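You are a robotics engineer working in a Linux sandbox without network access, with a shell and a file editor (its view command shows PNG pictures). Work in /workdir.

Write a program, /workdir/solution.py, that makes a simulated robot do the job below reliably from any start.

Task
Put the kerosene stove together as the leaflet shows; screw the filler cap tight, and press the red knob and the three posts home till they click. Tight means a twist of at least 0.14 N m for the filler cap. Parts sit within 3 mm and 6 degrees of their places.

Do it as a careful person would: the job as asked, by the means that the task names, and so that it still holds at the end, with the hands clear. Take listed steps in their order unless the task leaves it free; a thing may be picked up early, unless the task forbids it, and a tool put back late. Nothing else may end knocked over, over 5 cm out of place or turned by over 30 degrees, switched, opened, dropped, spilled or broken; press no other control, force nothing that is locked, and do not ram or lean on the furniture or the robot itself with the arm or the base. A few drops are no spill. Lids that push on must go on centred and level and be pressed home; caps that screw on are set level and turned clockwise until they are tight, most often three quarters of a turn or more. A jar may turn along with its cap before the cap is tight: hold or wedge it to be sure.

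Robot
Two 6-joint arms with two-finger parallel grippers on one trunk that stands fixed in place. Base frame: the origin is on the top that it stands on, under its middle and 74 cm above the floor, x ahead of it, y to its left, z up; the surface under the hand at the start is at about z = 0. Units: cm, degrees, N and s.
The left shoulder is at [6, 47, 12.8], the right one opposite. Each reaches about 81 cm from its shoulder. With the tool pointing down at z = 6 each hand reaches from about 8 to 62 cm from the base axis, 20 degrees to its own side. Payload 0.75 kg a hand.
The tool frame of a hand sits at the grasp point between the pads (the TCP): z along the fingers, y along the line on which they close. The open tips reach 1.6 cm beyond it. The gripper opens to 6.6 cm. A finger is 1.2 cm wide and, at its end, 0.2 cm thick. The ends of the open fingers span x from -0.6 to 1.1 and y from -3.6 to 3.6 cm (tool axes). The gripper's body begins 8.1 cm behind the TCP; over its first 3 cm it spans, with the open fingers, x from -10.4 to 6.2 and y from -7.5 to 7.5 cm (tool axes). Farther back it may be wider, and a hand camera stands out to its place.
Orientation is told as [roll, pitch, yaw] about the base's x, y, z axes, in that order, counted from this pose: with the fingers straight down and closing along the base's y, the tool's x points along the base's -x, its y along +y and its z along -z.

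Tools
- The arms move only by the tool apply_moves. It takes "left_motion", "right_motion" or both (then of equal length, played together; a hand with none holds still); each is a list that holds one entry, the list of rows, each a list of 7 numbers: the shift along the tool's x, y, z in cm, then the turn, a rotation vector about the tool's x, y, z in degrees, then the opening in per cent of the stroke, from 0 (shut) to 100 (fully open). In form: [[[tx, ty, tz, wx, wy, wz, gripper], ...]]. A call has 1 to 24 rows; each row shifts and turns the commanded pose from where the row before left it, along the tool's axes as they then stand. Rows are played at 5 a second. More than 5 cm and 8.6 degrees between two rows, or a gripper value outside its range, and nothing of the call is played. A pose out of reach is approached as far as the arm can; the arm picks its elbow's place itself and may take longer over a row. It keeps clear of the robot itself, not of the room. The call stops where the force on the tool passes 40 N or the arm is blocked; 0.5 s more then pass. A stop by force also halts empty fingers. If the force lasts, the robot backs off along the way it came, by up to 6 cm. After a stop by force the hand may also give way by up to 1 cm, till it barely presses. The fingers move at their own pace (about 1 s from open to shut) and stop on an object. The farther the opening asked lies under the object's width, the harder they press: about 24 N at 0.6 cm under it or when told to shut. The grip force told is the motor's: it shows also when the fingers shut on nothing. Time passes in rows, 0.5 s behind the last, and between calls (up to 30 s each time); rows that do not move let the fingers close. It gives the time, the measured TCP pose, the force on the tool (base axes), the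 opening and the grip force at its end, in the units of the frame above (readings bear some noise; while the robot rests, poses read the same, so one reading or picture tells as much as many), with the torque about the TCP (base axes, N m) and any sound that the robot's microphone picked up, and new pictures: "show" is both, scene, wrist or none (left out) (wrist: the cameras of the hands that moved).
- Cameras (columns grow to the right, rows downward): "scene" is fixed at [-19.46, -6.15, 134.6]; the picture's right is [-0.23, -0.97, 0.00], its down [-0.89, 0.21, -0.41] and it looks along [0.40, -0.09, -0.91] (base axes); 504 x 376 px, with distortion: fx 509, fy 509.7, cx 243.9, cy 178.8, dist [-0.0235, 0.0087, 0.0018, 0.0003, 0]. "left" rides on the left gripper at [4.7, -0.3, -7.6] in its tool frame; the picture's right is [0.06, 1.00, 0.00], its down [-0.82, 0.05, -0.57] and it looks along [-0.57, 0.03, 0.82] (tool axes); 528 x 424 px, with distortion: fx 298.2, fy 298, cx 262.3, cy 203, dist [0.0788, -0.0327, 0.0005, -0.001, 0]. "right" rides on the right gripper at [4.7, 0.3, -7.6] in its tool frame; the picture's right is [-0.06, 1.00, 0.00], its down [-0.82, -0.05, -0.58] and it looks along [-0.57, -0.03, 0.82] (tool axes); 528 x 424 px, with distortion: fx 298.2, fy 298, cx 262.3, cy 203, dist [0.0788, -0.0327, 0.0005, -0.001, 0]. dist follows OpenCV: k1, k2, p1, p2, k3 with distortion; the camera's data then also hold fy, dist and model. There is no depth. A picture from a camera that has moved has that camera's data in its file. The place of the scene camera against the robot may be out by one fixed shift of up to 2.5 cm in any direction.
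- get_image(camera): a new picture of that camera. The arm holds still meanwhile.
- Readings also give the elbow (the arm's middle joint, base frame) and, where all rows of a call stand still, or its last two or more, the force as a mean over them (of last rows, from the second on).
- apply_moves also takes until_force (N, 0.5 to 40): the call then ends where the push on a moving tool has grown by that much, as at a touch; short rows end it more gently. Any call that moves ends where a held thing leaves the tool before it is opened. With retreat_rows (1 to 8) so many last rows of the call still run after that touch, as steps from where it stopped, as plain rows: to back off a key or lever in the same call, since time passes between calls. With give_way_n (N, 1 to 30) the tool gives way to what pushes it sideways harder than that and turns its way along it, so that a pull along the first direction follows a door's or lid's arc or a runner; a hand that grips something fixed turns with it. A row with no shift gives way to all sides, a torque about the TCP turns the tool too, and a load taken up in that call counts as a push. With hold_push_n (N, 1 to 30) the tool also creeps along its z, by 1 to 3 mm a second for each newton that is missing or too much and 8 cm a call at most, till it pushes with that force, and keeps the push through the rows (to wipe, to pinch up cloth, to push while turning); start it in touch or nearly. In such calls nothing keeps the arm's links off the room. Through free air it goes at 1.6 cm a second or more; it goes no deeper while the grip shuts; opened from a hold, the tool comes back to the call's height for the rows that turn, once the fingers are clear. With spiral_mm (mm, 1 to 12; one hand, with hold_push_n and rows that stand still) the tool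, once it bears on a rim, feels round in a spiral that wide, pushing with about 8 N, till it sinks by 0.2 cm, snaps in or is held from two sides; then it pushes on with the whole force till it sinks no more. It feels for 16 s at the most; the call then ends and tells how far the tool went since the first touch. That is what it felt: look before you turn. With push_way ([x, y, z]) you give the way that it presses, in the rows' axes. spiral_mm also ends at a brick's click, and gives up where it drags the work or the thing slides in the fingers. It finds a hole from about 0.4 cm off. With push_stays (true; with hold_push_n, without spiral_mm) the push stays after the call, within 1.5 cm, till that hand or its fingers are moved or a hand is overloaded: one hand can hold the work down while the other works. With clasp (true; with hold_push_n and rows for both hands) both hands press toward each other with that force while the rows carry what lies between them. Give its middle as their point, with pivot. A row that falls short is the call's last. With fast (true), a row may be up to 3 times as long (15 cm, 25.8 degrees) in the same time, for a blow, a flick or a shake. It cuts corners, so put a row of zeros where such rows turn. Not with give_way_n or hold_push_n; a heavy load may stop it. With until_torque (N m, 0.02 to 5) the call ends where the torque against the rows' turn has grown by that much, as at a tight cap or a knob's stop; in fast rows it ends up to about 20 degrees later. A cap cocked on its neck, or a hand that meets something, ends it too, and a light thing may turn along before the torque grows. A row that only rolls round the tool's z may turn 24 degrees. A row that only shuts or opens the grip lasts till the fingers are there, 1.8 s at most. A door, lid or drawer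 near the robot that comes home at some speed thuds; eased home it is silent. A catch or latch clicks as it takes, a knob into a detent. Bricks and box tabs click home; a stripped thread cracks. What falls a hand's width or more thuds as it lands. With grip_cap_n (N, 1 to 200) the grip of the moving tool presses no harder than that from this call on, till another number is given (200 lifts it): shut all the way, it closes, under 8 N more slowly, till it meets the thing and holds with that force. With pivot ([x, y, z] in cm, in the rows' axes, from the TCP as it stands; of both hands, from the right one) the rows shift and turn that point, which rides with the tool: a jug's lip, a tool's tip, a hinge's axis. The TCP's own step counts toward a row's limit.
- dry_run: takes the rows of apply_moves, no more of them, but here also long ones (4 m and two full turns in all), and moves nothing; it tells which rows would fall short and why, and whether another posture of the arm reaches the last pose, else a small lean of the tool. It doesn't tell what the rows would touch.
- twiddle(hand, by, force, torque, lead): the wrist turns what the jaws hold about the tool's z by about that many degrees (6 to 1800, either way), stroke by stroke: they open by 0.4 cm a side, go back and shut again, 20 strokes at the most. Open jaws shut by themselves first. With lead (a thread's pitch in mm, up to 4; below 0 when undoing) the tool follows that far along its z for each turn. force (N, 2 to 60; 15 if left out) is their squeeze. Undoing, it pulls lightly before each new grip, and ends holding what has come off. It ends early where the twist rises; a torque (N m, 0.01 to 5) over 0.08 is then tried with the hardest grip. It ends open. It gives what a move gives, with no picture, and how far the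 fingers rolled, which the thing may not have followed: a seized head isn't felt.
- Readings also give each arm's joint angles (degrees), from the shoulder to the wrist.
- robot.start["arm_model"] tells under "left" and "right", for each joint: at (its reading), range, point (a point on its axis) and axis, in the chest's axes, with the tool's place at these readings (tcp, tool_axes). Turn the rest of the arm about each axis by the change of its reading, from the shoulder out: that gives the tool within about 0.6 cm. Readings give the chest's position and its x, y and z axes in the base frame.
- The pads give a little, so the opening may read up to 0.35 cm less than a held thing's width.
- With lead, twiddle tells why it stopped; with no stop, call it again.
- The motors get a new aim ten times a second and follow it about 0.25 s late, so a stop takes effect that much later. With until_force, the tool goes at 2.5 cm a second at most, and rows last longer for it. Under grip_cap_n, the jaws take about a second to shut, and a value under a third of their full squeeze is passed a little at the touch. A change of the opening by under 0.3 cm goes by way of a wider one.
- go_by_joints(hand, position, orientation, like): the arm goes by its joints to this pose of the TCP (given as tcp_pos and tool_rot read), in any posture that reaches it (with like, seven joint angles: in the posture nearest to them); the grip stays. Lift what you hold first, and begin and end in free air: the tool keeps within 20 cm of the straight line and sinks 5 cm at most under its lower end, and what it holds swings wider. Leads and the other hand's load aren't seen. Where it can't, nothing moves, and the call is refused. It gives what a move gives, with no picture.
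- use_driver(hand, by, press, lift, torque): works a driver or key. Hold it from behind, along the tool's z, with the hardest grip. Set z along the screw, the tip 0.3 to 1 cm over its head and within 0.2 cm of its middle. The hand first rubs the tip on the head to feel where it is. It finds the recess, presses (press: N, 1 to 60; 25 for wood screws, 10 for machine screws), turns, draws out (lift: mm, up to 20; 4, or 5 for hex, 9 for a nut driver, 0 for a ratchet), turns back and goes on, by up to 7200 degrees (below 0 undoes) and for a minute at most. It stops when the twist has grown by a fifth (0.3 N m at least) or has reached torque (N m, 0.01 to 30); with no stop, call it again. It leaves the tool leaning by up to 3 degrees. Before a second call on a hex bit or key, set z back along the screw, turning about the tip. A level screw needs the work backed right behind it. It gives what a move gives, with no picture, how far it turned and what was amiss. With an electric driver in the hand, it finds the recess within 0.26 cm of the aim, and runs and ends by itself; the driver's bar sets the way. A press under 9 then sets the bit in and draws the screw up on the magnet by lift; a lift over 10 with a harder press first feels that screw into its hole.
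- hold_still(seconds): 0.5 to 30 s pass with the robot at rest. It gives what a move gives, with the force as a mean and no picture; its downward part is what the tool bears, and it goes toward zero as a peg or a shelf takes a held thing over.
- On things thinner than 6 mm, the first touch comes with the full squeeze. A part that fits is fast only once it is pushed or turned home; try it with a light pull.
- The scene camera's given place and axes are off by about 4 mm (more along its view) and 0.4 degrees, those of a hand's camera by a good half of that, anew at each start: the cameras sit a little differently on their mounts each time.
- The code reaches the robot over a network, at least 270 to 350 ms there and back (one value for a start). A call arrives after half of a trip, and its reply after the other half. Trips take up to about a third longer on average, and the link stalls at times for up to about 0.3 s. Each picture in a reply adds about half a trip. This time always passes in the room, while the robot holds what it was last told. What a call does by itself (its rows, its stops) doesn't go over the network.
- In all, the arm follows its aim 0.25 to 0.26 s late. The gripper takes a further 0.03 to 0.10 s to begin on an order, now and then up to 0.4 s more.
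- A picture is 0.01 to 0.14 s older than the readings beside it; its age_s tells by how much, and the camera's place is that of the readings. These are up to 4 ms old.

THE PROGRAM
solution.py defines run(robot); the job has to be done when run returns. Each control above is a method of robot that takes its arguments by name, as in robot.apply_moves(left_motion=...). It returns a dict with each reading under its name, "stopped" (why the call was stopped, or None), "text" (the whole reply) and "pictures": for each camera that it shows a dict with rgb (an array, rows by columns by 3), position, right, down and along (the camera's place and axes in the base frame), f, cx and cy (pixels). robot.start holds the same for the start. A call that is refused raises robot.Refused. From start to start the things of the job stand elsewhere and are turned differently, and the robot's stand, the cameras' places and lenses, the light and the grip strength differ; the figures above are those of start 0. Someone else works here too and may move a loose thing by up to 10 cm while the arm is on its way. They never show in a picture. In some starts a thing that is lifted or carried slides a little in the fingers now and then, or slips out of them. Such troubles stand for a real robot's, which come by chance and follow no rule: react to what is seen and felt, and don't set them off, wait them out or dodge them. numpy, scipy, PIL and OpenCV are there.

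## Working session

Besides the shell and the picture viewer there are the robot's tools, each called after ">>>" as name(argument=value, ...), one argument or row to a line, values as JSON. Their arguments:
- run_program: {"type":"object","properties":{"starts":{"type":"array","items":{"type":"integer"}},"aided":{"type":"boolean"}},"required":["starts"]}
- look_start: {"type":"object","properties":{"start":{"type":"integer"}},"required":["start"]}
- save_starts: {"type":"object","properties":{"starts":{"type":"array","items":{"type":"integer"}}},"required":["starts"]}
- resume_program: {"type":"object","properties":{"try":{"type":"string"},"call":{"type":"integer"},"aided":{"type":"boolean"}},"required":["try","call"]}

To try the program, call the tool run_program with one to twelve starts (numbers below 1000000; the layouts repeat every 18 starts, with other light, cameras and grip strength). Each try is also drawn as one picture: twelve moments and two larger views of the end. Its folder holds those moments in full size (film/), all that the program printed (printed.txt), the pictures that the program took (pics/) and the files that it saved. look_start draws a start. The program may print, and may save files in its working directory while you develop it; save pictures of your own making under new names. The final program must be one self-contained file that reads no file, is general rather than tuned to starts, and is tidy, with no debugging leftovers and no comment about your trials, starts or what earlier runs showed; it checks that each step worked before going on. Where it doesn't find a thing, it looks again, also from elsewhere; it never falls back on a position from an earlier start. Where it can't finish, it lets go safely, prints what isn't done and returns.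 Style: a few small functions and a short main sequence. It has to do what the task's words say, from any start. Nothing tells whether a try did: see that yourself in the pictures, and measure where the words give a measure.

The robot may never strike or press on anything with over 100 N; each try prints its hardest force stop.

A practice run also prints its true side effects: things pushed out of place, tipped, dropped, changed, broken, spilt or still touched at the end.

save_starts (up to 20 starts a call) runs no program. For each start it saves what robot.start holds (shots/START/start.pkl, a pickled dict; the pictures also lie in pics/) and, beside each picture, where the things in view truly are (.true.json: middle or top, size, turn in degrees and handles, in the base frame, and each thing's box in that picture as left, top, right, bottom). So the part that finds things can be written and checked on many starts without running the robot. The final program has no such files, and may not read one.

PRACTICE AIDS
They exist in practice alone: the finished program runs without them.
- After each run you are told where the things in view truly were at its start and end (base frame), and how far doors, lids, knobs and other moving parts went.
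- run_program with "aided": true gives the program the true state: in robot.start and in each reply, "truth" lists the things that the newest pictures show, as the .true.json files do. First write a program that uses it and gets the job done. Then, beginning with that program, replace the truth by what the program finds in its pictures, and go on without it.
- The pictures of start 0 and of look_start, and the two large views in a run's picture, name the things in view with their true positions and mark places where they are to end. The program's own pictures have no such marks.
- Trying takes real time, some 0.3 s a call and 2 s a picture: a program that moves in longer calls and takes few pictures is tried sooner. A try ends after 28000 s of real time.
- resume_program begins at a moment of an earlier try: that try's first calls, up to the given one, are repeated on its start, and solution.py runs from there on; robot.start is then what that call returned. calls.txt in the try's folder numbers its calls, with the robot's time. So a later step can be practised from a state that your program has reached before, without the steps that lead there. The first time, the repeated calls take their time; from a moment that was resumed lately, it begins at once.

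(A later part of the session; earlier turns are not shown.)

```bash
def run(robot):
    job = Job(robot)
    try:
        go(job, job.left, PARKED)
        for part in job.parts:
            note_checkpoint(job, part.name)
            assemble(job, part)
    except (Trouble, robot.Refused) as trouble:
        print(f"Stopped: {trouble}. Not fitted: {', '.join(part.name for part in job.parts if not part.fitted)}.")
    with suppress(Trouble, robot.Refused):
        go(job, job.right, PARKED)


E
python3 - <<'E'
s=open('/workdir/src/a_geometry.py').read()
s=s.replace("from dataclasses","from contextlib import suppress\nfrom dataclasses")
open('/workdir/src/a_geometry.py','w').write(s)
s=open('/workdir/src/c_pictures.py').read()
s=s.replace('''    def faces(self, points):
        return self.lookup(self.pixels(points))[2].any()
''','''    def share(self, points):
        return self.lookup(self.pixels(points))[2].mean()
''')
open('/workdir/src/c_pictures.py','w').write(s)
s=open('/workdir/src/z_notes.py').read()
s=s.replace("def note_view(name, view, *items):","def note_view(name, view, *items, others=()):").replace("im = overlay(view, items);","im = overlay(view, items, others=others);")
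s=s.replace("            if extra and name != 'get_image':","            if extra and name != 'get_image' and r['text'] != 'every row is in reach':")
a=s.index('def note_checkpoint')
s=s[:a]+'''def note_views(views, *items):
    for v in views: note_view('survey', v, *items)
def note_checkpoint(job, name):
    os.makedirs('cp', exist_ok=True)
    def arm(a): return dict(vars(a), robot=None, reply={k: v for k, v in a.reply.items() if k != 'pictures'}, load=None if a.load is None else job.parts.index(a.load))
    state = {k: ([dict(vars(p), shape=None) for p in v] if k == 'parts' else dict(vars(v), shape=None) if isinstance(v, Part) else arm(v) if isinstance(v, Arm) else v) for k, v in vars(job).items()}
    pickle.dump(state, open(f"cp/{_STATE['calls']}.pkl", 'wb')); note('CHECKPOINT', _STATE['calls'], name)
def restore(robot, path):
    state = pickle.load(open(path, 'rb')); job = Job.__new__(Job); vars(job).update(state)
    job.tank, job.rack, job.parts = Part('tank', TANK, np.eye(4), symmetry=360, fitted=True), Part('rack', RACK), all_parts()
    for side in ('right', 'left'):
        a = Arm.__new__(Arm); vars(a).update(state[side]); a.robot = robot; setattr(job, side, a)
        if a.load is not None: a.load = job.parts[a.load]
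    for p, d in zip([job.tank, job.rack, *job.parts], [state['tank'], state['rack'], *state['parts']]):
        p.pose, p.hole, p.fitted = d['pose'], d['hole'], d['fitted']
        if p.name == 'cap': p.seat = d['seat']
    return job
def note_truth(arm, part, look=False):
    if 'truth' not in arm.robot.start: return
    if look: arm.look()
    T = arm.reply.get('truth') or []
    note('truth', [(t['name'], *t['centre'][:2], t['foot_top_z'][0], t['tilt'], t['yaw']) for t in T if 'tank' in t['name'] or (part.name in t['name'] and norm(np.subtract(t['centre'][:2], part.pose[:2, 3])) < 3)])
'''
open('/workdir/src/z_notes.py','w').write(s)
E
cat > dev/t4.py <<'E'
import sys,pickle,time; sys.path.insert(0,'/workdir/dev')
import lib
from lib import *
lib.note=lambda *a:print(*a) if a[0]!='adjust' else None; lib.note_view=lambda *a,**k:None; lib.note_views=lambda *a:None
for seed in map(int,sys.argv[1:]):
    o=pickle.load(open(f'/workdir/runs/009_start{seed}/survey.pkl','rb'))
    class R: start=o['start']
    job=Job(R); arm=job.right; it=iter(o['views'])
    def look():
        v=next(it); w=View(v['picture']); w.q=v['q']; w.pose=arm.hand(w.q)@arm.camera_mount; w.mask_fingers(arm.tool(w.q),v['width']); return w
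    arm.look=look; lib.travel=lambda *a,**k:True; lib.LOOKOUTS=lib.LOOKOUTS[:7]
    t=time.time(); survey(job); print(seed,'time',time.time()-t)
E
python3 build.py lib && cd dev && (python3 t4.py 18 20 22 > /tmp/o1 2>&1 & python3 t4.py 19 21 23 >/tmp/o2 2>&1; wait; cat /tmp/o1 | cut -c1-200; grep "None\|time\|rack" /tmp/o2)
```

```text
   fits [(0.54, 34, -19)]
   fits [(0.53, 32, -17)]
survey tank (array([ 32.49, -17.24]), 1)
   fits [(0.62, 43, -39), (0.19, 47, 5)]
survey ring (array([ 42.71, -39.  ]), 7)
   fits [(0.46, 23, 9), (0.46, 23, 9), (0.28, 18, 11), (0.17, 24, 8)]
survey rack (array([22.76,  9.02]), -19)
   fits [(0.47, 47, 2), (0.22, 26, -54)]
survey plate (array([47.3 ,  2.21]), 4)
   fits [(0.5, 26, -55), (0.25, 27, -53), (0.32, 42, -58), (0.24, 62, -26), (0.21, 27, -56), (0.17, 29, -54), (0.21, 25, -57), (0.19, 62, -4)]
survey shield (array([ 26.2 , -54.98]), 0)
   fits [(0.56, 41, -57), (0.2, 57, -28), (0.2, 59, -28), (0.2, 57, -25), (0.2, 61, 33), (0.17, 59, 34), (0.16, 15, -61), (0.24, 42, -59)]
survey wide sleeve (array([ 40.6 , -57.42]), 0)
   fits [(0.39, 60, -26), (0.48, 51, -17), (0.16, 17, -26), (0.26, 60, -5), (0.38, 40, 32), (0.3, 60, -15), (0.32, 58, 6)]
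survey spreader (array([ 51.39, -17.22]), 0)
   fits [(0.28, 36, 23), (0.27, 60, -16), (0.22, 58, -27), (0.51, 44, 15), (0.12, 17, -26), (0.29, 58, -8), (0.23, 59, -18), (0.24, 60, -5)]
survey narrow sleeve (array([44.2 , 15.48]), 0)
   fits [(0.5, 17, -26), (0.34, 58, -7), (0.21, 58, 5), (0.17, 16, -50), (0.23, 57, 9), (0.44, 10, -37)]
survey cap (array([ 17.33, -25.76]), 0)
   fits [(0.58, 18, -42), (0.25, 59, -17)]
survey knob (array([ 18.26, -41.57]), 0)
18 time 19.910085439682007
   fits [(0.6, 32, -23)]
   fits [(0.54, 32, -24)]
survey tank (array([ 31.86, -24.17]), 0)
   fits [(0.5, 39, -46), (0.46, 7, -47)]
survey ring (array([ 38.81, -45.61]), -1)
   fits [(0.52, 19, -1), (0.52, 19, -1), (0.18, 25, 0), (0.2, 25, 0)]
survey rack (array([18.57, -0.54]), -32)
   fits [(0.5, 40, -5), (0.22, 20, -59)]
survey plate (array([40.1 , -4.52]), 57)
   fits [(0.52, 20, -59), (0.24, 21, -58), (0.24, 61, -50), (0.24, 23, -59), (0.22, 18, -62), (0.4, 10, -45), (0.25, 53, -66), (0.38, 22, 29)]
survey shield (array([ 20.  , -59.45]), 0)
   fits [(0.62, 52, -64), (0.35, 23, 34), (0.39, 23, 23), (0.25, 62, -51), (0.21, 58, -49), (0.18, 56, -39), (0.23, 61, -39), (0.41, 11, -45)]
survey wide sleeve (array([ 52.46, -63.63]), 0)
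   fits [(0.6, 47, -21), (0.42, 59, -50), (0.47, 13, -50), (0.31, 59, -39), (0.49, 13, -44), (0.4, 9, -40), (0.31, 23, 25)]
survey spreader (array([ 47.05, -20.78]), 0)
   fits [(0.28, 59, -40), (0.5, 35, 7), (0.45, 24, 21), (0.25, 57, -50), (0.35, 24, 25), (0.29, 38, 18), (0.37, 25, 33), (0.26, 32, 26)]
survey narrow sleeve (array([35.36,  6.98]), 0)
   fits [(0.35, 16, -35), (0.32, 14, -51), (0.45, 60, -50), (0.4, 28, 5), (0.25, 58, -40), (0.37, 25, 30), (0.17, 27, -35)]
survey cap (array([ 59.92, -49.96]), 0)
   fits [(0.47, 24, -45)]
survey knob (array([ 23.89, -44.65]), 0)
20 time 18.867868900299072
   fits [(0.64, 34, -18)]
   fits [(0.58, 33, -18)]
survey tank (array([ 32.55, -17.68]), 1)
   fits [(0.58, 38, -39), (0.41, 7, -46)]
survey ring (array([ 38.41, -39.07]), 1)
   fits [(0.54, 18, 6), (0.15, 25, 2), (0.19, 24, 7), (0.18, 24, 8)]
survey rack (array([17.72,  5.79]), -25)
   fits [(0.52, 39, 1), (0.25, 28, -56)]
survey plate (array([38.94,  1.09]), 1)
   fits [(0.57, 27, -56), (0.26, 29, -56), (0.24, 61, -39), (0.27, 45, -59), (0.19, 27, -54), (0.21, 29, -57), (0.18, 58, -37), (0.47, 10, -48)]
survey shield (array([ 27.28, -56.44]), 0)
   fits [(0.6, 43, -58), (0.23, 56, -40), (0.21, 15, -49), (0.48, 12, -49), (0.22, 57, -29), (0.19, 55, -39), (0.25, 62, -38), (0.25, 42, -57)]
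survey wide sleeve (array([ 43.4 , -58.21]), 0)
   fits [(0.57, 48, -22), (0.39, 59, -38), (0.43, 14, -49), (0.16, 19, -24), (0.42, 39, 32), (0.46, 13, -43), (0.34, 58, -29)]
survey spreader (array([ 47.98, -21.7 ]), 0)
   fits [(0.38, 36, 22), (0.32, 58, -29), (0.25, 57, -39), (0.59, 39, 14), (0.22, 58, -7), (0.37, 37, 29), (0.21, 25, -30), (0.17, 27, -43)]
survey narrow sleeve (array([39.01, 13.62]), 0)
   fits [(0.67, 18, -24), (0.33, 15, -51), (0.41, 59, -38), (0.35, 56, -9), (0.38, 62, -17), (0.31, 56, -19), (0.26, 56, -43)]
survey cap (array([ 18.21, -23.8 ]), 0)
   fits [(0.58, 24, -31)]
survey knob (array([ 23.68, -31.08]), 0)
22 time 20.0619056224823
survey rack (array([22.35, -4.  ]), 24)
19 time 19.965211629867554
survey rack (array([29.05,  3.78]), -5)
21 time 18.749526977539062
survey rack (array([22.02,  7.35]), -19)
23 time 19.384979724884033
```

```bash
cd /workdir && ls && wc -l src/*.py
```

```text
build.py
dev
mont.py
ov.py
pics
runs
shots
solution.py
src
start0
up.py
v
   68 src/a_geometry.py
  133 src/b_shapes.py
  140 src/c_pictures.py
  166 src/d_arm.py
   72 src/e_parts.py
  105 src/f_plan.py
  135 src/g_find.py
  130 src/h_handle.py
  176 src/i_fit.py
   60 src/z_notes.py
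 1185 total
```

```bash
cd /workdir && cat src/a_geometry.py src/b_shapes.py src/c_pictures.py
```

```text
"""Puts the kerosene stove together as its leaflet shows.

Parts are found and measured by fitting their edges in the pictures. The arm first calibrates itself on the tank.
Lengths are in cm and angles in degrees; a pose is a 4 x 4 matrix in the base frame.
"""
from contextlib import suppress
from dataclasses import dataclass, field
from functools import cached_property, reduce
from itertools import accumulate, product

import cv2
import numpy as np
from numpy.linalg import inv, norm
from scipy.optimize import least_squares
from scipy.spatial.transform import Rotation


class Trouble(Exception):
    """A step did not work."""


# ---------------------------------------------------------------- poses

DOWN = np.diag([-1.0, 1.0, -1.0, 1.0])


def pose(x=0.0, y=0.0, z=0.0, rx=0.0, ry=0.0, rz=0.0):
    """A shift and a rotation vector as a matrix."""
    T = np.eye(4)
    T[:3, :3], T[:3, 3] = cv2.Rodrigues(np.radians([rx, ry, rz], dtype=float))[0], (x, y, z)
    return T


def between(A, B):
    """The shift and the rotation vector that lead from A to B, in A's axes."""
    D = inv(A) @ B
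    return np.r_[D[:3, 3], Rotation.from_matrix(D[:3, :3]).as_rotvec(degrees=True)]


def apply(T, points):
    return np.asarray(points) @ T[:3, :3].T + T[:3, 3]


def raised(T, height):
    return pose(z=height) @ T


def heading(T):
    return np.degrees(np.arctan2(T[1, 0], T[0, 0]))


def tilt(T):
    return np.degrees(np.arccos(np.clip(T[2, 2], -1, 1)))


def upright(T, z=0.0):
    return pose(T[0, 3], T[1, 3], z, rz=heading(T))


def polar(radius, angle):
    return radius * np.cos(np.radians(angle)), radius * np.sin(np.radians(angle))


def grid(radius, pitch):
    line = np.arange(-round(radius / pitch), round(radius / pitch) + 1) * pitch
    return np.array([(x, y, 0) for x in line for y in line])


# ---------------------------------------------------------------- shapes

@dataclass
class Shape:
    """The edges of a thing, and the surfaces that can hide them, in its own upright frame."""
    rings: list = field(default_factory=list)   # x, y, z, radius
    walls: list = field(default_factory=list)   # x, y, bottom, radius, height
    discs: list = field(default_factory=list)   # x, y, z, inner radius, outer radius
    lines: list = field(default_factory=list)   # two end points

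    def __add__(self, other):
        return Shape(*(a + b for a, b in zip(vars(self).values(), vars(other).values())))

    def at(self, T):
        def moved(items):
            return [(*apply(T, item[:3]), *item[3:]) for item in items]
        return Shape(moved(self.rings), moved(self.walls), moved(self.discs), [apply(T, ends) for ends in self.lines])

    def edges(self, eye, pitch):
        """Points on the edges and outlines, with the direction of each."""
        points, ways, lines = [], [], list(self.lines)
        for x, y, z, r in self.rings:
            a = np.linspace(0, 2 * np.pi, int(np.clip(2 * np.pi * r / pitch, 14, 110)), endpoint=False)
            points.append(np.c_[x + r * np.cos(a), y + r * np.sin(a), z + 0 * a])
            ways.append(np.c_[-np.sin(a), np.cos(a), 0 * a])
        for x, y, z, r, height in self.walls:
            toward = np.arctan2(eye[1] - y, eye[0] - x)
            aside = np.arccos(r / max(np.hypot(eye[0] - x, eye[1] - y), r))
            for a in (toward - aside, toward + aside):
                lines.append([(x + r * np.cos(a), y + r * np.sin(a), top) for top in (z, z + height)])
        for a, b in np.array(lines, float):
            n = int(np.clip(norm(b - a) / pitch, 2, 40))
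            points.append(a + np.outer((np.arange(n) + 0.5) / n, b - a))
            ways.append(np.tile((b - a) / norm(b - a), (n, 1)))
        return np.vstack(points), np.vstack(ways)

    def hides(self, points, eye):
        ray = eye - points
        length, flat = norm(ray, axis=1), (ray[:, :2] ** 2).sum(1) + 1e-9
        hidden = np.zeros(len(points), bool)
        for x, y, z, r, height in self.walls:
            offset = points[:, :2] - (x, y)
            along = (offset * ray[:, :2]).sum(1)
            square = along ** 2 - flat * ((offset ** 2).sum(1) - (r - 0.02) ** 2)
            for side in (-1, 1):
                t = (side * np.sqrt(np.maximum(square, 0)) - along) / flat
                level = points[:, 2] + t * ray[:, 2] - z
                hidden |= (square > 0) & (t * length > 0.08) & (t < 1) & (level > -0.01) & (level < height)
        for x, y, z, inner, outer in self.discs:
            t = (z - points[:, 2]) / (ray[:, 2] + 1e-9)
            r = norm(points[:, :2] + t[:, None] * ray[:, :2] - (x, y), axis=1)
            hidden |= (t * length > 0.05) & (t < 1) & (r > inner) & (r < outer)
        return hidden

    def size(self):
        """The radius and the height of an upright cylinder round it."""
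        return max(np.hypot(x, y) + r for x, y, _, r in self.rings), max(ring[2] for ring in self.rings)

    def surface(self):
        """Points over the outside, to keep clear of."""
        points = [np.linspace(a, b, 8) for a, b in self.lines]
        for x, y, z, r, height in self.walls:
            angles = np.linspace(0, 360, int(4 + 4 * r), endpoint=False)
            for level in np.arange(z + height, z - 0.01, -2.0):
                points.append(np.c_[np.transpose(polar(r, angles)) + (x, y), level + 0 * angles])
        return np.vstack(points)


def rod(r, bottom, top):
    return Shape([(0, 0, bottom, r), (0, 0, top, r)], [(0, 0, bottom, r, top - bottom)], [(0, 0, top, 0, r - 0.03)])


def pipe(r, bore, bottom, top):
    shape = rod(r, bottom, top) + Shape([(0, 0, top, bore)] if r - bore > 0.15 else [])
    shape.discs = [(0, 0, top, bore + 0.03, r - 0.03)]
    return shape


def socket(r, top):
    return pipe(r, 0.63, 5, top - 0.01) + Shape(discs=[(0, 0, top - 0.2, 0, r)])


def copies(shape, places):
    return sum((shape.at(place) for place in places), Shape())


def around(radius, angles, z=0.0):
    return [pose(*polar(radius, angle), z, rz=angle) for angle in angles]


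WICK_ANGLES, POST_ANGLES, NECK_ANGLE, SPINDLE_ANGLE = range(30, 360, 60), (60, 180, 300), 120, 240
TANK = (Shape([(0, 0, 4.95, 9.62), (0, 0, 0.5, 9.85)], [(0, 0, 0, 9.62, 4.95)], [(0, 0, 4.9, 0, 9.6)])
        + rod(1.41, 5, 8.53)
        + copies(socket(0.95, 6.8), around(3.4, WICK_ANGLES))
        + copies(socket(0.98, 6.2), around(8.1, POST_ANGLES))
        + copies(rod(1.24, 5, 5.15) + rod(0.99, 5.15, 6.25), around(7.9, [NECK_ANGLE]))
        + copies(rod(0.8, 5, 5.38) + rod(0.28, 5.38, 6.36), around(7.9, [SPINDLE_ANGLE])))
TUBE = rod(0.58, 0, 4.2) + rod(0.5, 4.2, 5.0)
POST = rod(0.6, 0, 12.15) + rod(0.37, 12.15, 13.2)
PLATE = (pipe(6.45, 6.15, 0, 0.7) + rod(1.89, 0.25, 2.0)
         + Shape([(0, 0, 0.6, 4.7), (0, 0, 0.6, 5.0)], discs=[(0, 0, 0.25, 0, 6.45)])
         + copies(Shape([(0, 0, 0.25, 0.73)]), around(3.4, WICK_ANGLES)))
FIN = Shape(lines=[[(4.2, y, 2.35), (9.3, y, 2.35)] for y in (-0.19, 0.19)])
RING = (pipe(9.5, 6.52, 0, 0.3) + Shape([(0, 0, 0, 6.52)]) + copies(FIN, around(0, (0, 120, 240)))
        + copies(Shape([(0, 0, 0.3, 0.46)]), around(8.1, POST_ANGLES)))
TUBE_HOLES = [pose(x, y, 0.5) for x, y in ((-4.5, -7.5), (-4.5, -2.5), (0, -2.5), (-4.5, 2.5), (0, 2.5), (-4.5, 7.5))]
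POST_HOLES = [pose(5, y, 0.5) for y in (-6, 0, 6)]
CORNERS = [(-6.5, -9.5, 2.15), (7, -9.5, 2.15), (7, 9.5, 2.15), (-6.5, 9.5, 2.15)]
RACK = (Shape(lines=[[CORNERS[i - 1], CORNERS[i]] for i in range(4)])
        + copies(Shape([(0, 0, 1.65, 0.71)], discs=[(0, 0, 1.64, 0, 3)]), TUBE_HOLES + POST_HOLES))


def finger_edges(width):
    corners = [(1.4, 2.61, -2.25), (0.89, 0, 1.58), (-0.16, 0, 1.58), (-1.95, 0.5, -3.25)]
    return Shape(lines=[[(x, side * (y + width / 2), z) for x, y, z in corners[i:i + 2]]
                        for side in (-1, 1) for i in range(3)])


def finger_gap(points, width):
    """About how far points in the tool frame are from the fingers."""
    x, y, back = points[..., 0], abs(points[..., 1]) - width / 2, 1.58 - points[..., 2]
    near = np.interp(back, (0, 3.8, 5.6, 6.5), (0.9, 1.4, 2.2, 2.95))
    return np.max([-back, back - 10, x - near, np.maximum(-0.16 - 0.37 * back, -3) - x,
                   0.1 * back - y, 0.83 * (y - np.minimum(0.1 + 0.68 * back, 4.2))], axis=0)


def body_gap(points, width):
    """About how far points in the tool frame are from the gripper's body and camera."""
    boxes = (((1.35, 0, -12), (4.85, max(5.5, 4.2 + width / 2), 3.9)), ((-7, 0, -11), (3.4, 3.5, 2.9)),
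             ((4.7, 0, -9), (1.7, 2.2, 1.8)))
    return np.min([(abs(points - middle) - half).max(-1) for middle, half in boxes], axis=0)


# ---------------------------------------------------------------- pictures

LYING = (0.5, 0.5, 0.06, 0.15, 0.15, 3.0)   # how far the pose of a thing on the table may differ from a guess


class View:
    """A picture, with the camera's pose and with the pixels that the fingers leave free."""

    def __init__(self, picture):
        self.rgb = picture["rgb"]
        self.focal, self.centre = np.array([picture["f"], picture["fy"]]), np.array([picture["cx"], picture["cy"]])
        self.distortion = np.array(picture["dist"], float)
        self.pose = pose(*picture["position"])
        self.pose[:3, :3] = Rotation.from_matrix(np.transpose([picture[k] for k in ("right", "down", "along")])).as_matrix()
        soft = cv2.GaussianBlur(np.log(self.rgb.astype(np.float32) + 25), (0, 0), 0.9)
        self.slopes = [cv2.Sobel(soft, -1, dx, 1 - dx, scale=1 / 8) for dx in (1, 0)]
        self.free = np.ones(self.rgb.shape[:2], bool)

    def rays(self, pixels):
        lens = np.array([[self.focal[0], 0, self.centre[0]], [0, self.focal[1], self.centre[1]], [0, 0, 1]])
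        flat = cv2.undistortPoints(np.reshape(pixels, (-1, 1, 2)).astype(float), lens, self.distortion)[:, 0]
        return np.c_[flat, np.ones(len(flat))] @ self.pose[:3, :3].T

    def mask_fingers(self, tool, width):
        height, breadth = self.free.shape
        rays = self.rays(np.mgrid[1.5:breadth:4, 1.5:height:4].T) @ tool[:3, :3]
        eye = apply(inv(tool), self.pose[:3, 3])
        hidden = np.zeros(len(rays), bool)
        for z in np.arange(1.57, -6.8, -0.3):
            hidden |= finger_gap(eye + rays * (z - eye[2]) / rays[:, 2:], width) < 0.05
        hidden = cv2.dilate(hidden.reshape(height // 4, -1).astype(np.uint8), np.ones((3, 3), np.uint8))
        self.free = cv2.resize(hidden, (breadth, height), interpolation=cv2.INTER_NEAREST) == 0

    def pixels(self, points):
        local = apply(inv(self.pose), points)
        x, y = (np.clip(local[..., i] / np.maximum(local[..., 2], 0.5), -1.3, 1.3) for i in (0, 1))
        k1, k2, p1, p2, k3 = self.distortion
        r2 = x * x + y * y
        k = 1 + r2 * (k1 + r2 * (k2 + r2 * k3))
        bent = [x * k + 2 * p1 * x * y + p2 * (r2 + 2 * x * x), y * k + p1 * (r2 + 2 * y * y) + 2 * p2 * x * y]
        return np.stack(bent, -1) * self.focal + self.centre

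    def lookup(self, pixels):
        """Row and column of each pixel, and whether the picture shows it."""
        height, breadth = self.free.shape
        u, v = (np.clip(np.rint(pixels[..., i]).astype(int), 2, n - 3) for i, n in enumerate((breadth, height)))
        return v, u, (u > 2) & (v > 2) & (u < breadth - 3) & (v < height - 3) & self.free[v, u]

    def outline(self, shape, T, others=(), pitch=0.25):
        """The edge points of a shape that nothing hides, and the normal of each in the picture."""
        points, ways = shape.edges(apply(inv(T), self.pose[:3, 3]), pitch)
        points, ways = apply(T, points), ways @ T[:3, :3].T
        for cover, place in ((shape, T), *others):
            shown = ~cover.hides(apply(inv(place), points), apply(inv(place), self.pose[:3, 3]))
            points, ways = points[shown], ways[shown]
        along = self.pixels(points + 0.01 * ways) - self.pixels(points)
        return points, along[:, ::-1] * (1, -1) / (norm(along, axis=1, keepdims=True) + 1e-9)

    def nearest_edges(self, pixels, normals, reach):
        """How far along each normal the nearest clear edge lies, and how clear it is."""
        steps = np.arange(-np.ceil(2.5 * reach) - 1, np.ceil(2.5 * reach) + 1.1, 0.5)
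        spots = (pixels[:, None] + steps[:, None] * normals[:, None]).astype(np.float32)
        slopes = [cv2.remap(slope, spots, None, cv2.INTER_LINEAR) for slope in self.slopes]
        strength = edge_strength(*slopes, normals[:, :1, None], normals[:, 1:, None])
        before, here, after = strength[:, :-2], strength[:, 1:-1], strength[:, 2:]
        clear = (here > before) * (here >= after) * here / (here + 0.04)
        best = np.arange(len(pixels)), np.argmax(clear * np.exp(-0.5 * (steps[1:-1] / reach) ** 2), axis=1)
        fine = 0.25 * (before - after)[best] / np.minimum((before - 2 * here + after)[best], -1e-9)
        return steps[best[1] + 1] + np.clip(fine, -0.25, 0.25), clear[best]

    @cached_property
    def edge_maps(self):
        """For twelve directions: how much stronger the edges near each pixel are along it than across it."""
        maps = [edge_strength(*self.slopes, *np.float32(polar(1, a))) for a in range(0, 180, 15)]
        wide = np.array([cv2.GaussianBlur(cv2.dilate(m / (m + 0.04), np.ones((5, 5))), (0, 0), 1.2) for m in maps])
        return wide - np.roll(wide, 6, axis=0)

    def votes(self, shape, T, shifts, others=(), pitch=0.5):
        """For each shift of a shape: the edge strength under its outline, and the share of it that is in sight."""
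        points, normals = self.outline(shape, T, others, pitch)
        direction = np.rint(np.arctan2(normals[:, 1], normals[:, 0]) * 12 / np.pi).astype(int) % 12
        v, u, shown = self.lookup(self.pixels(points + shifts[:, None]))
        return np.array([(self.edge_maps[direction, v, u] * shown).sum(1), shown.sum(1)]) / (len(points) + 1)

    def share(self, points):
        return self.lookup(self.pixels(points))[2].mean()


def edge_strength(dx, dy, nx, ny):
    return np.sqrt(np.maximum(((dx * nx + dy * ny) ** 2 - 2 * (dx * ny - dy * nx) ** 2).sum(-1), 0))


@dataclass
class Fit:
    pose: np.ndarray
    score: float            # the share of the visible outline that lies on clear edges
    points: int
    weight: np.ndarray      # the inverse covariance of the pose


def fit(views, shape, guess, spread, others=(), start=None, pivot=np.eye(4), reaches=(4, 3, 2, 1.5, 1, 1)):
    """Slides a shape onto the edges in the views. Spread says how far it may shift and turn in the pivot's frame."""
    T, prior = guess if start is None else start, np.diag(1 / np.square(spread))
    for reach in reaches:
        slopes, offsets, clear = np.zeros((0, 6)), np.zeros(0), np.zeros(0)
        frame = T @ pivot
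        for view in views:
            points, normals = view.outline(shape, T, others)
            shown = view.lookup(view.pixels(points))[2]
            if shown.any():
                points, normals, pixels = points[shown], normals[shown], view.pixels(points[shown])
                nudged = [view.pixels(apply(frame @ pose(*e) @ inv(frame), points)) for e in 0.01 * np.eye(6)]
                slopes = np.r_[slopes, 100 * ((nudged - pixels) * normals).sum(-1).T]
                offsets, clear = np.c_[np.array([offsets, clear]), view.nearest_edges(pixels, normals, reach)]
        step = np.zeros(6)
        for _ in range(3):
            trust = clear / (1 + ((offsets - slopes @ step) / (0.6 * reach)) ** 2) ** 2 / 4
            weight = slopes.T @ (slopes * trust[:, None])
            step = np.linalg.solve(weight + prior, slopes.T @ (trust * offsets) - prior @ between(guess @ pivot, frame))
        T = frame @ pose(*step) @ inv(pivot)
    return Fit(T, (clear * np.exp(-0.5 * offsets ** 2)).sum() / (len(clear) + 3), len(clear), weight)


def support(views, shape, T, shifts, others=(), pitch=0.5):
    """How well the views bear out each shift of a shape. What only one of them shows counts for less."""
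    strength, share = sum((view.votes(shape, T, shifts, others, pitch) for view in views), np.zeros((2, len(shifts))))
    return strength / (share + min(0.25 * len(views), 1) + 1e-9)


def search(views, shape, guess, radius, turns=(0,), others=(), spread=LYING):
    """The best fit of a shape among level shifts and turns of a guess."""
    pitch = max(0.012 * min(norm(view.pose[:3, 3] - guess[:3, 3]) for view in views), radius / 25)
    shifts, starts = grid(radius, pitch), []
    for angle in turns:
        scores = support(views, shape, guess @ pose(rz=angle), shifts, others, 0.5 + radius / 10)
        starts.append((scores.max(), pose(*shifts[np.argmax(scores)]) @ guess @ pose(rz=angle)))
    starts.sort(key=lambda start: -start[0])
    return max((fit(views, shape, T, spread, others) for _, T in starts[:3]), key=lambda found: found.score)
```

```bash
cd /workdir && cat src/d_arm.py src/e_parts.py
```

```text
# ---------------------------------------------------------------- arms

JOINTS = [0, 1, 3, 4, 5, 6]
FRICTION = np.array([0.27, 0.45, 0.52, 0.18, 0.2, 0.25])   # how far each joint trails its command
YIELD = 0.115                                              # how far a joint gives to 1 N at a lever of 1 cm a degree
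STROKE = 6.59


class Arm:
    """One arm: its joints, where its tool and camera truly are, and moves that allow for sag and friction."""

    def __init__(self, robot, side):
        self.robot, self.side = robot, side
        model, chest = robot.start["arm_model"][side], np.array(robot.start["chest position"])
        self.zero, self.limits, points, axes = (np.array(model[k], float)[JOINTS] for k in ("at", "range", "point", "axis"))
        self.points, self.axes = points + chest, axes / norm(axes, axis=1, keepdims=True)
        self.twists = np.array([np.r_[np.c_[np.cross(np.eye(3), a), np.cross(p, a)], np.zeros((1, 4))]
                                for p, a in zip(self.points, self.axes)])
        self.home = pose(*(model["tcp"] + chest))
        self.home[:3, :3] = Rotation.from_matrix(np.transpose(model["tool_axes"])).as_matrix()
        self.errors = np.zeros(12)      # of the joints' zeros, then of the hand's mount
        self.sag = np.array([0, 0.7, 0.55, 0, 0.05, 0])
        self.opening, self.heard = STROKE, ""
        self.load, self.held = None, None   # the part in the fingers, and its pose in the tool frame
        self.read(robot.start)
        view = View(robot.start["pictures"][side])
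        self.camera_mount, self.tool_mount = inv(self.reading) @ view.pose, np.eye(4)
        self.find_fingers(view)
        self.command, self.adrift, self.calibrated = self.reading, True, False

    def links(self, q):
        angles = np.radians(q - self.zero)[:, None, None]
        turns = np.eye(4) + np.sin(angles) * self.twists + (1 - np.cos(angles)) * self.twists @ self.twists
        return list(accumulate(turns, np.matmul))

    def forward(self, q):
        return self.links(q)[-1] @ self.home

    def slopes(self, q):
        """How the tool shifts and turns with each joint."""
        links = self.links(q)
        axes = np.array([link[:3, :3] @ axis for link, axis in zip(links, self.axes)])
        levers = (links[-1] @ self.home)[:3, 3] - [apply(link, point) for link, point in zip(links, self.points)]
        return np.c_[np.radians(np.cross(axes, levers)), axes].T

    def inverse(self, T, q):
        for _ in range(25):
            now, slopes = self.forward(q), self.slopes(q)
            miss = np.r_[T[:3, 3] - now[:3, 3], now[:3, :3] @ between(now, T)[3:]]
            if abs(miss).max() < 1e-3:
                return q
            step = np.linalg.solve(slopes.T @ slopes + 1e-5 * np.eye(6), slopes.T @ miss)
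            q = q + step * min(1, 40 / abs(step).max())
        raise Trouble("a pose is out of reach")

    def hand(self, q, errors=None):
        errors = self.errors if errors is None else errors
        return self.forward(q + errors[:6]) @ pose(*errors[6:])

    def tool(self, q=None):
        return self.hand(self.q if q is None else q) @ self.tool_mount

    def solve(self, tool, near=None):
        """The joint readings at which the fingers truly are at this pose."""
        T = tool @ inv(pose(*self.errors[6:]) @ self.tool_mount)
        if near is None:
            x, y, _ = apply(T, (0, 0, -20)) - self.points[1]
            q = self.inverse(T, np.array([self.axes[0, 2] * np.degrees(np.arctan2(y, x)), 10, 80, 0, 80, 0]))
            q[5] = (q[5] + 180) % 360 - 180
        else:
            q = self.inverse(T, near + self.errors[:6])
        q = q - self.errors[:6]
        if (q < self.limits[:, 0] + 2).any() or (q > self.limits[:, 1] - 2).any():
            raise Trouble("a pose is beyond a joint's range")
        return q

    def read(self, reply):
        self.reply, self.width = reply, reply[self.side + "_width"]
        self.reading = pose(*reply[self.side + "_tcp_pos"]) @ DOWN
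        self.reading[:3, :3] = Rotation.from_euler("xyz", reply[self.side + "_tool_rot"], degrees=True).as_matrix() @ DOWN[:3, :3]
        self.q = self.inverse(self.reading, np.array(reply[self.side + "_joint angles"], float)[JOINTS])

    def find_fingers(self, view):
        """Measures where the fingers are against the camera."""
        guess = view.pose @ inv(self.camera_mount)
        fits = [fit([view], finger_edges(self.width), guess, [0.3] * 6, start=guess @ pose(*shift), reaches=(6, 4, 3, 2, 1, 1))
                for shift in grid(0.3, 0.3)]
        self.tool_mount = inv(guess) @ max(fits, key=lambda found: found.score).pose

    def look(self):
        self.play([], show="wrist")
        view = View(self.reply["pictures"][self.side])
        view.q, view.pose = self.q, self.hand(self.q) @ self.camera_mount
        view.mask_fingers(self.tool(), self.width)
        return view

    def settle(self):
        """Sets the command anew, in free air, after the robot has changed it by itself."""
        self.command, self.adrift = self.forward(self.q - self.sag), False
        angles = Rotation.from_matrix((self.command @ DOWN)[:3, :3]).as_euler("xyz", degrees=True)
        self.read(self.robot.go_by_joints(hand=self.side, position=self.command[:3, 3].tolist(), orientation=angles.tolist()))

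    def allows(self, path):
        """Whether the robot can follow a path without meeting itself."""
        poses = [self.command] + [self.forward(q - self.sag) for q in path[::-(len(path) // 24 + 1)][::-1]]
        rows = [[*between(a, b).tolist(), 100] for a, b in zip(poses, poses[1:])]
        return "short" not in self.robot.dry_run(**{self.side + "_motion": [rows]})["text"]

    def send(self, rows, **options):
        """Plays rows at the present opening. Returns whether they ran to their end."""
        for first in range(0, len(rows), 24):
            batch = np.round(rows[first:first + 24], 5).tolist()
            motion = {self.side + "_motion": [[[*row, 100 * self.opening / STROKE] for row in batch]]}
            self.read(self.robot.apply_moves(**motion, **options))
            self.heard += str(self.reply.get("heard", ""))
            whole = not self.reply["stopped"] and "short by" not in self.reply["text"]
            self.command = reduce(np.matmul, [pose(*row) for row in batch], self.command) if whole else self.reading
            self.adrift |= not whole
            if self.load and not self.holds(self.load):
                part, self.load = self.load, None
                part.pose = None
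                raise Trouble(f"the {part.name} has left the fingers")
            if not whole:
                return False
        return True

    def play(self, path, opening=None, rest=1, push=0.0, **options):
        """Leads the joints through a list of angles, a row for each, bearing down with so many newtons."""
        self.opening = self.opening if opening is None else min(opening, STROKE)
        command, rows = self.command, []
        for before, q in zip([self.q, *path], path):
            lead = FRICTION * np.clip((q - before) * len(path) / 0.12, -1, 1) - push * YIELD * self.slopes(q)[2]
            aim = self.forward(q - self.sag + lead)
            for left in range(int(max(norm(between(command, aim).reshape(2, 3), axis=1) / (4.9, 8.5))), -1, -1):
                rows.append(between(command, aim) / (left + 1))
                command = command @ pose(*rows[-1])
        if not self.send(rows + [np.zeros(6)] * rest, **options):
            raise Trouble("the arm was stopped")
        note_play(self, rows, path)

    def straight(self, goal, pace=2.0, q=None):
        """The joint angles along the straight way to a pose, so many cm apart."""
        path = [self.q if q is None else q]
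        start = self.tool(path[0])
        way = between(start, goal)
        rows = int(max(norm(way[:3]) / pace, norm(way[3:]) / 6)) + 1
        for row in range(1, rows + 1):
            path.append(self.solve(start @ pose(*way * row / rows), path[-1]))
        return path[1:]

    def line(self, goal, pace=2.0, **options):
        self.play(self.straight(goal, pace), **options)

    def grip(self, opening):
        self.play([self.q], opening, rest=4)

    def holds(self, part):
        return max(part.width - 0.5, 0.07) < self.width < part.width + 0.5

    def load_pose(self):
        return self.tool() @ self.held

    def learn_sag(self, goal):
        self.sag = self.sag + 0.35 * np.clip(self.q - goal, -1.5, 1.5)


# ---------------------------------------------------------------- parts

@dataclass(eq=False)
class Part:
    name: str
    shape: Shape
    seat: np.ndarray = None     # its place, in the tank's frame
    depth: float = 0.0          # from the first touch down to the seat
    width: float = 0.0          # between the fingers
    level: float = 0.0          # of the pads' middle, above the part's foot
    offset: float = 0.0         # of the grip from the part's axis
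    phase: float = 0.0          # the turn from the part's y axis to the line on which the fingers close
    symmetry: int = 0           # the least turn that leaves it the same; 0 where it is round
    guides: tuple = ("tank", "knob", "cap", "tube", "post")     # what it is lined up by
    clicks: bool = False
    hole: np.ndarray = None     # its place in the rack
    pose: np.ndarray = None
    fitted: bool = False


def all_parts():
    """The parts in the leaflet's order."""
    on_plate = ("plate", "tube")
    return [Part("knob", rod(1.3, 0, 2.0), *around(7.9, [SPINDLE_ANGLE], 5.35), 1.05, 2.6, 1.25, clicks=True),
            Part("cap", rod(1.4, 0, 1.8), *around(7.9, [NECK_ANGLE], 5.8), 0.45, 2.8, 1.25),
            *(Part("tube", TUBE, seat, 1.8, 1.2, 3.7, hole=hole)
              for seat, hole in zip(around(3.4, WICK_ANGLES, 5.0), TUBE_HOLES)),
            Part("plate", PLATE, pose(z=8.6), 1.5, 4.1, 1.5, phase=30, symmetry=60),
            Part("shield", pipe(6.0, 5.9, 0, 6), pose(z=8.88), 0.45, 0.2, 5.3, offset=5.93, guides=on_plate),
            Part("wide sleeve", pipe(4.6, 4.32, 0, 7.2), pose(z=8.88), 0.35, 0.3, 6.5, offset=4.46, guides=on_plate),
            Part("narrow sleeve", pipe(2.4, 2.12, 0, 7.2), pose(z=8.88), 1.75, 4.8, 6.8, guides=on_plate),
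            Part("spreader", rod(2.8, 0.6, 0.9) + rod(0.79, 0.9, 2.4), pose(z=15.45), 0.65, 1.6, 2.05, guides=("narrow sleeve",)),
            *(Part("post", POST, seat, 1.2, 1.2, 11.1, clicks=True, hole=hole)
              for seat, hole in zip(around(8.1, POST_ANGLES, 5.0), POST_HOLES)),
            Part("ring", RING, pose(z=17.15), 1.15, 5.2, 1.5, offset=6.75, phase=-90, symmetry=120)]


class Job:
    """What is known of the table, and the arms that work on it."""

    def __init__(self, robot):
        self.right, self.left = Arm(robot, "right"), Arm(robot, "left")
        self.tank, self.rack, self.parts = Part("tank", TANK, np.eye(4), symmetry=360, fitted=True), Part("rack", RACK), all_parts()
        self.fence = grid(48, 4)[8 * 25:] + (35, 0, 14)

    def stove(self, chosen=lambda part: True):
        return sum((part.shape.at(part.seat) for part in (self.tank, *self.parts) if part.fitted and chosen(part)), Shape())

    def full_rack(self, without=None):
        return sum((part.shape.at(part.hole) for part in self.parts if part.hole is not None and part is not without), RACK)

    def loose(self):
        return [part for part in self.parts if part.hole is None and not part.fitted and part not in (self.right.load, self.left.load)]

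    def things(self, without=None):
        """Shape and pose of all that is known to stand on the table."""
        things = [(self.stove(), self.tank.pose), (self.full_rack(without), self.rack.pose)]
        things += [(part.shape, part.pose) for part in self.loose() if part is not without]
        return [(shape, T) for shape, T in things if T is not None]

    def obstacles(self, without=None):
        body = copies(rod(9, 0, 16), [pose(*arm.points[0, :2]) for arm in (self.right, self.left)]) + rod(5, 0, 40)
        return np.vstack([self.fence, body.surface(), *(apply(T, shape.surface()) for shape, T in self.things(without))])

    def fence_in(self):
        """Keeps the hands over the ground that the parts take up: walls and the leaflet stand beyond it."""
        points = np.vstack([apply(T, shape.surface()) for shape, T in self.things()])
        far, right = points[:, 0].max() + 3, points[:, 1].min() - 2
        self.fence = np.array([(far + 0.2 * z, y, z) for y in range(-75, 40, 4) for z in range(2, 28, 4)]
                              + [(x, right, z) for x in range(0, 65, 4) for z in range(2, 45, 4)])
```

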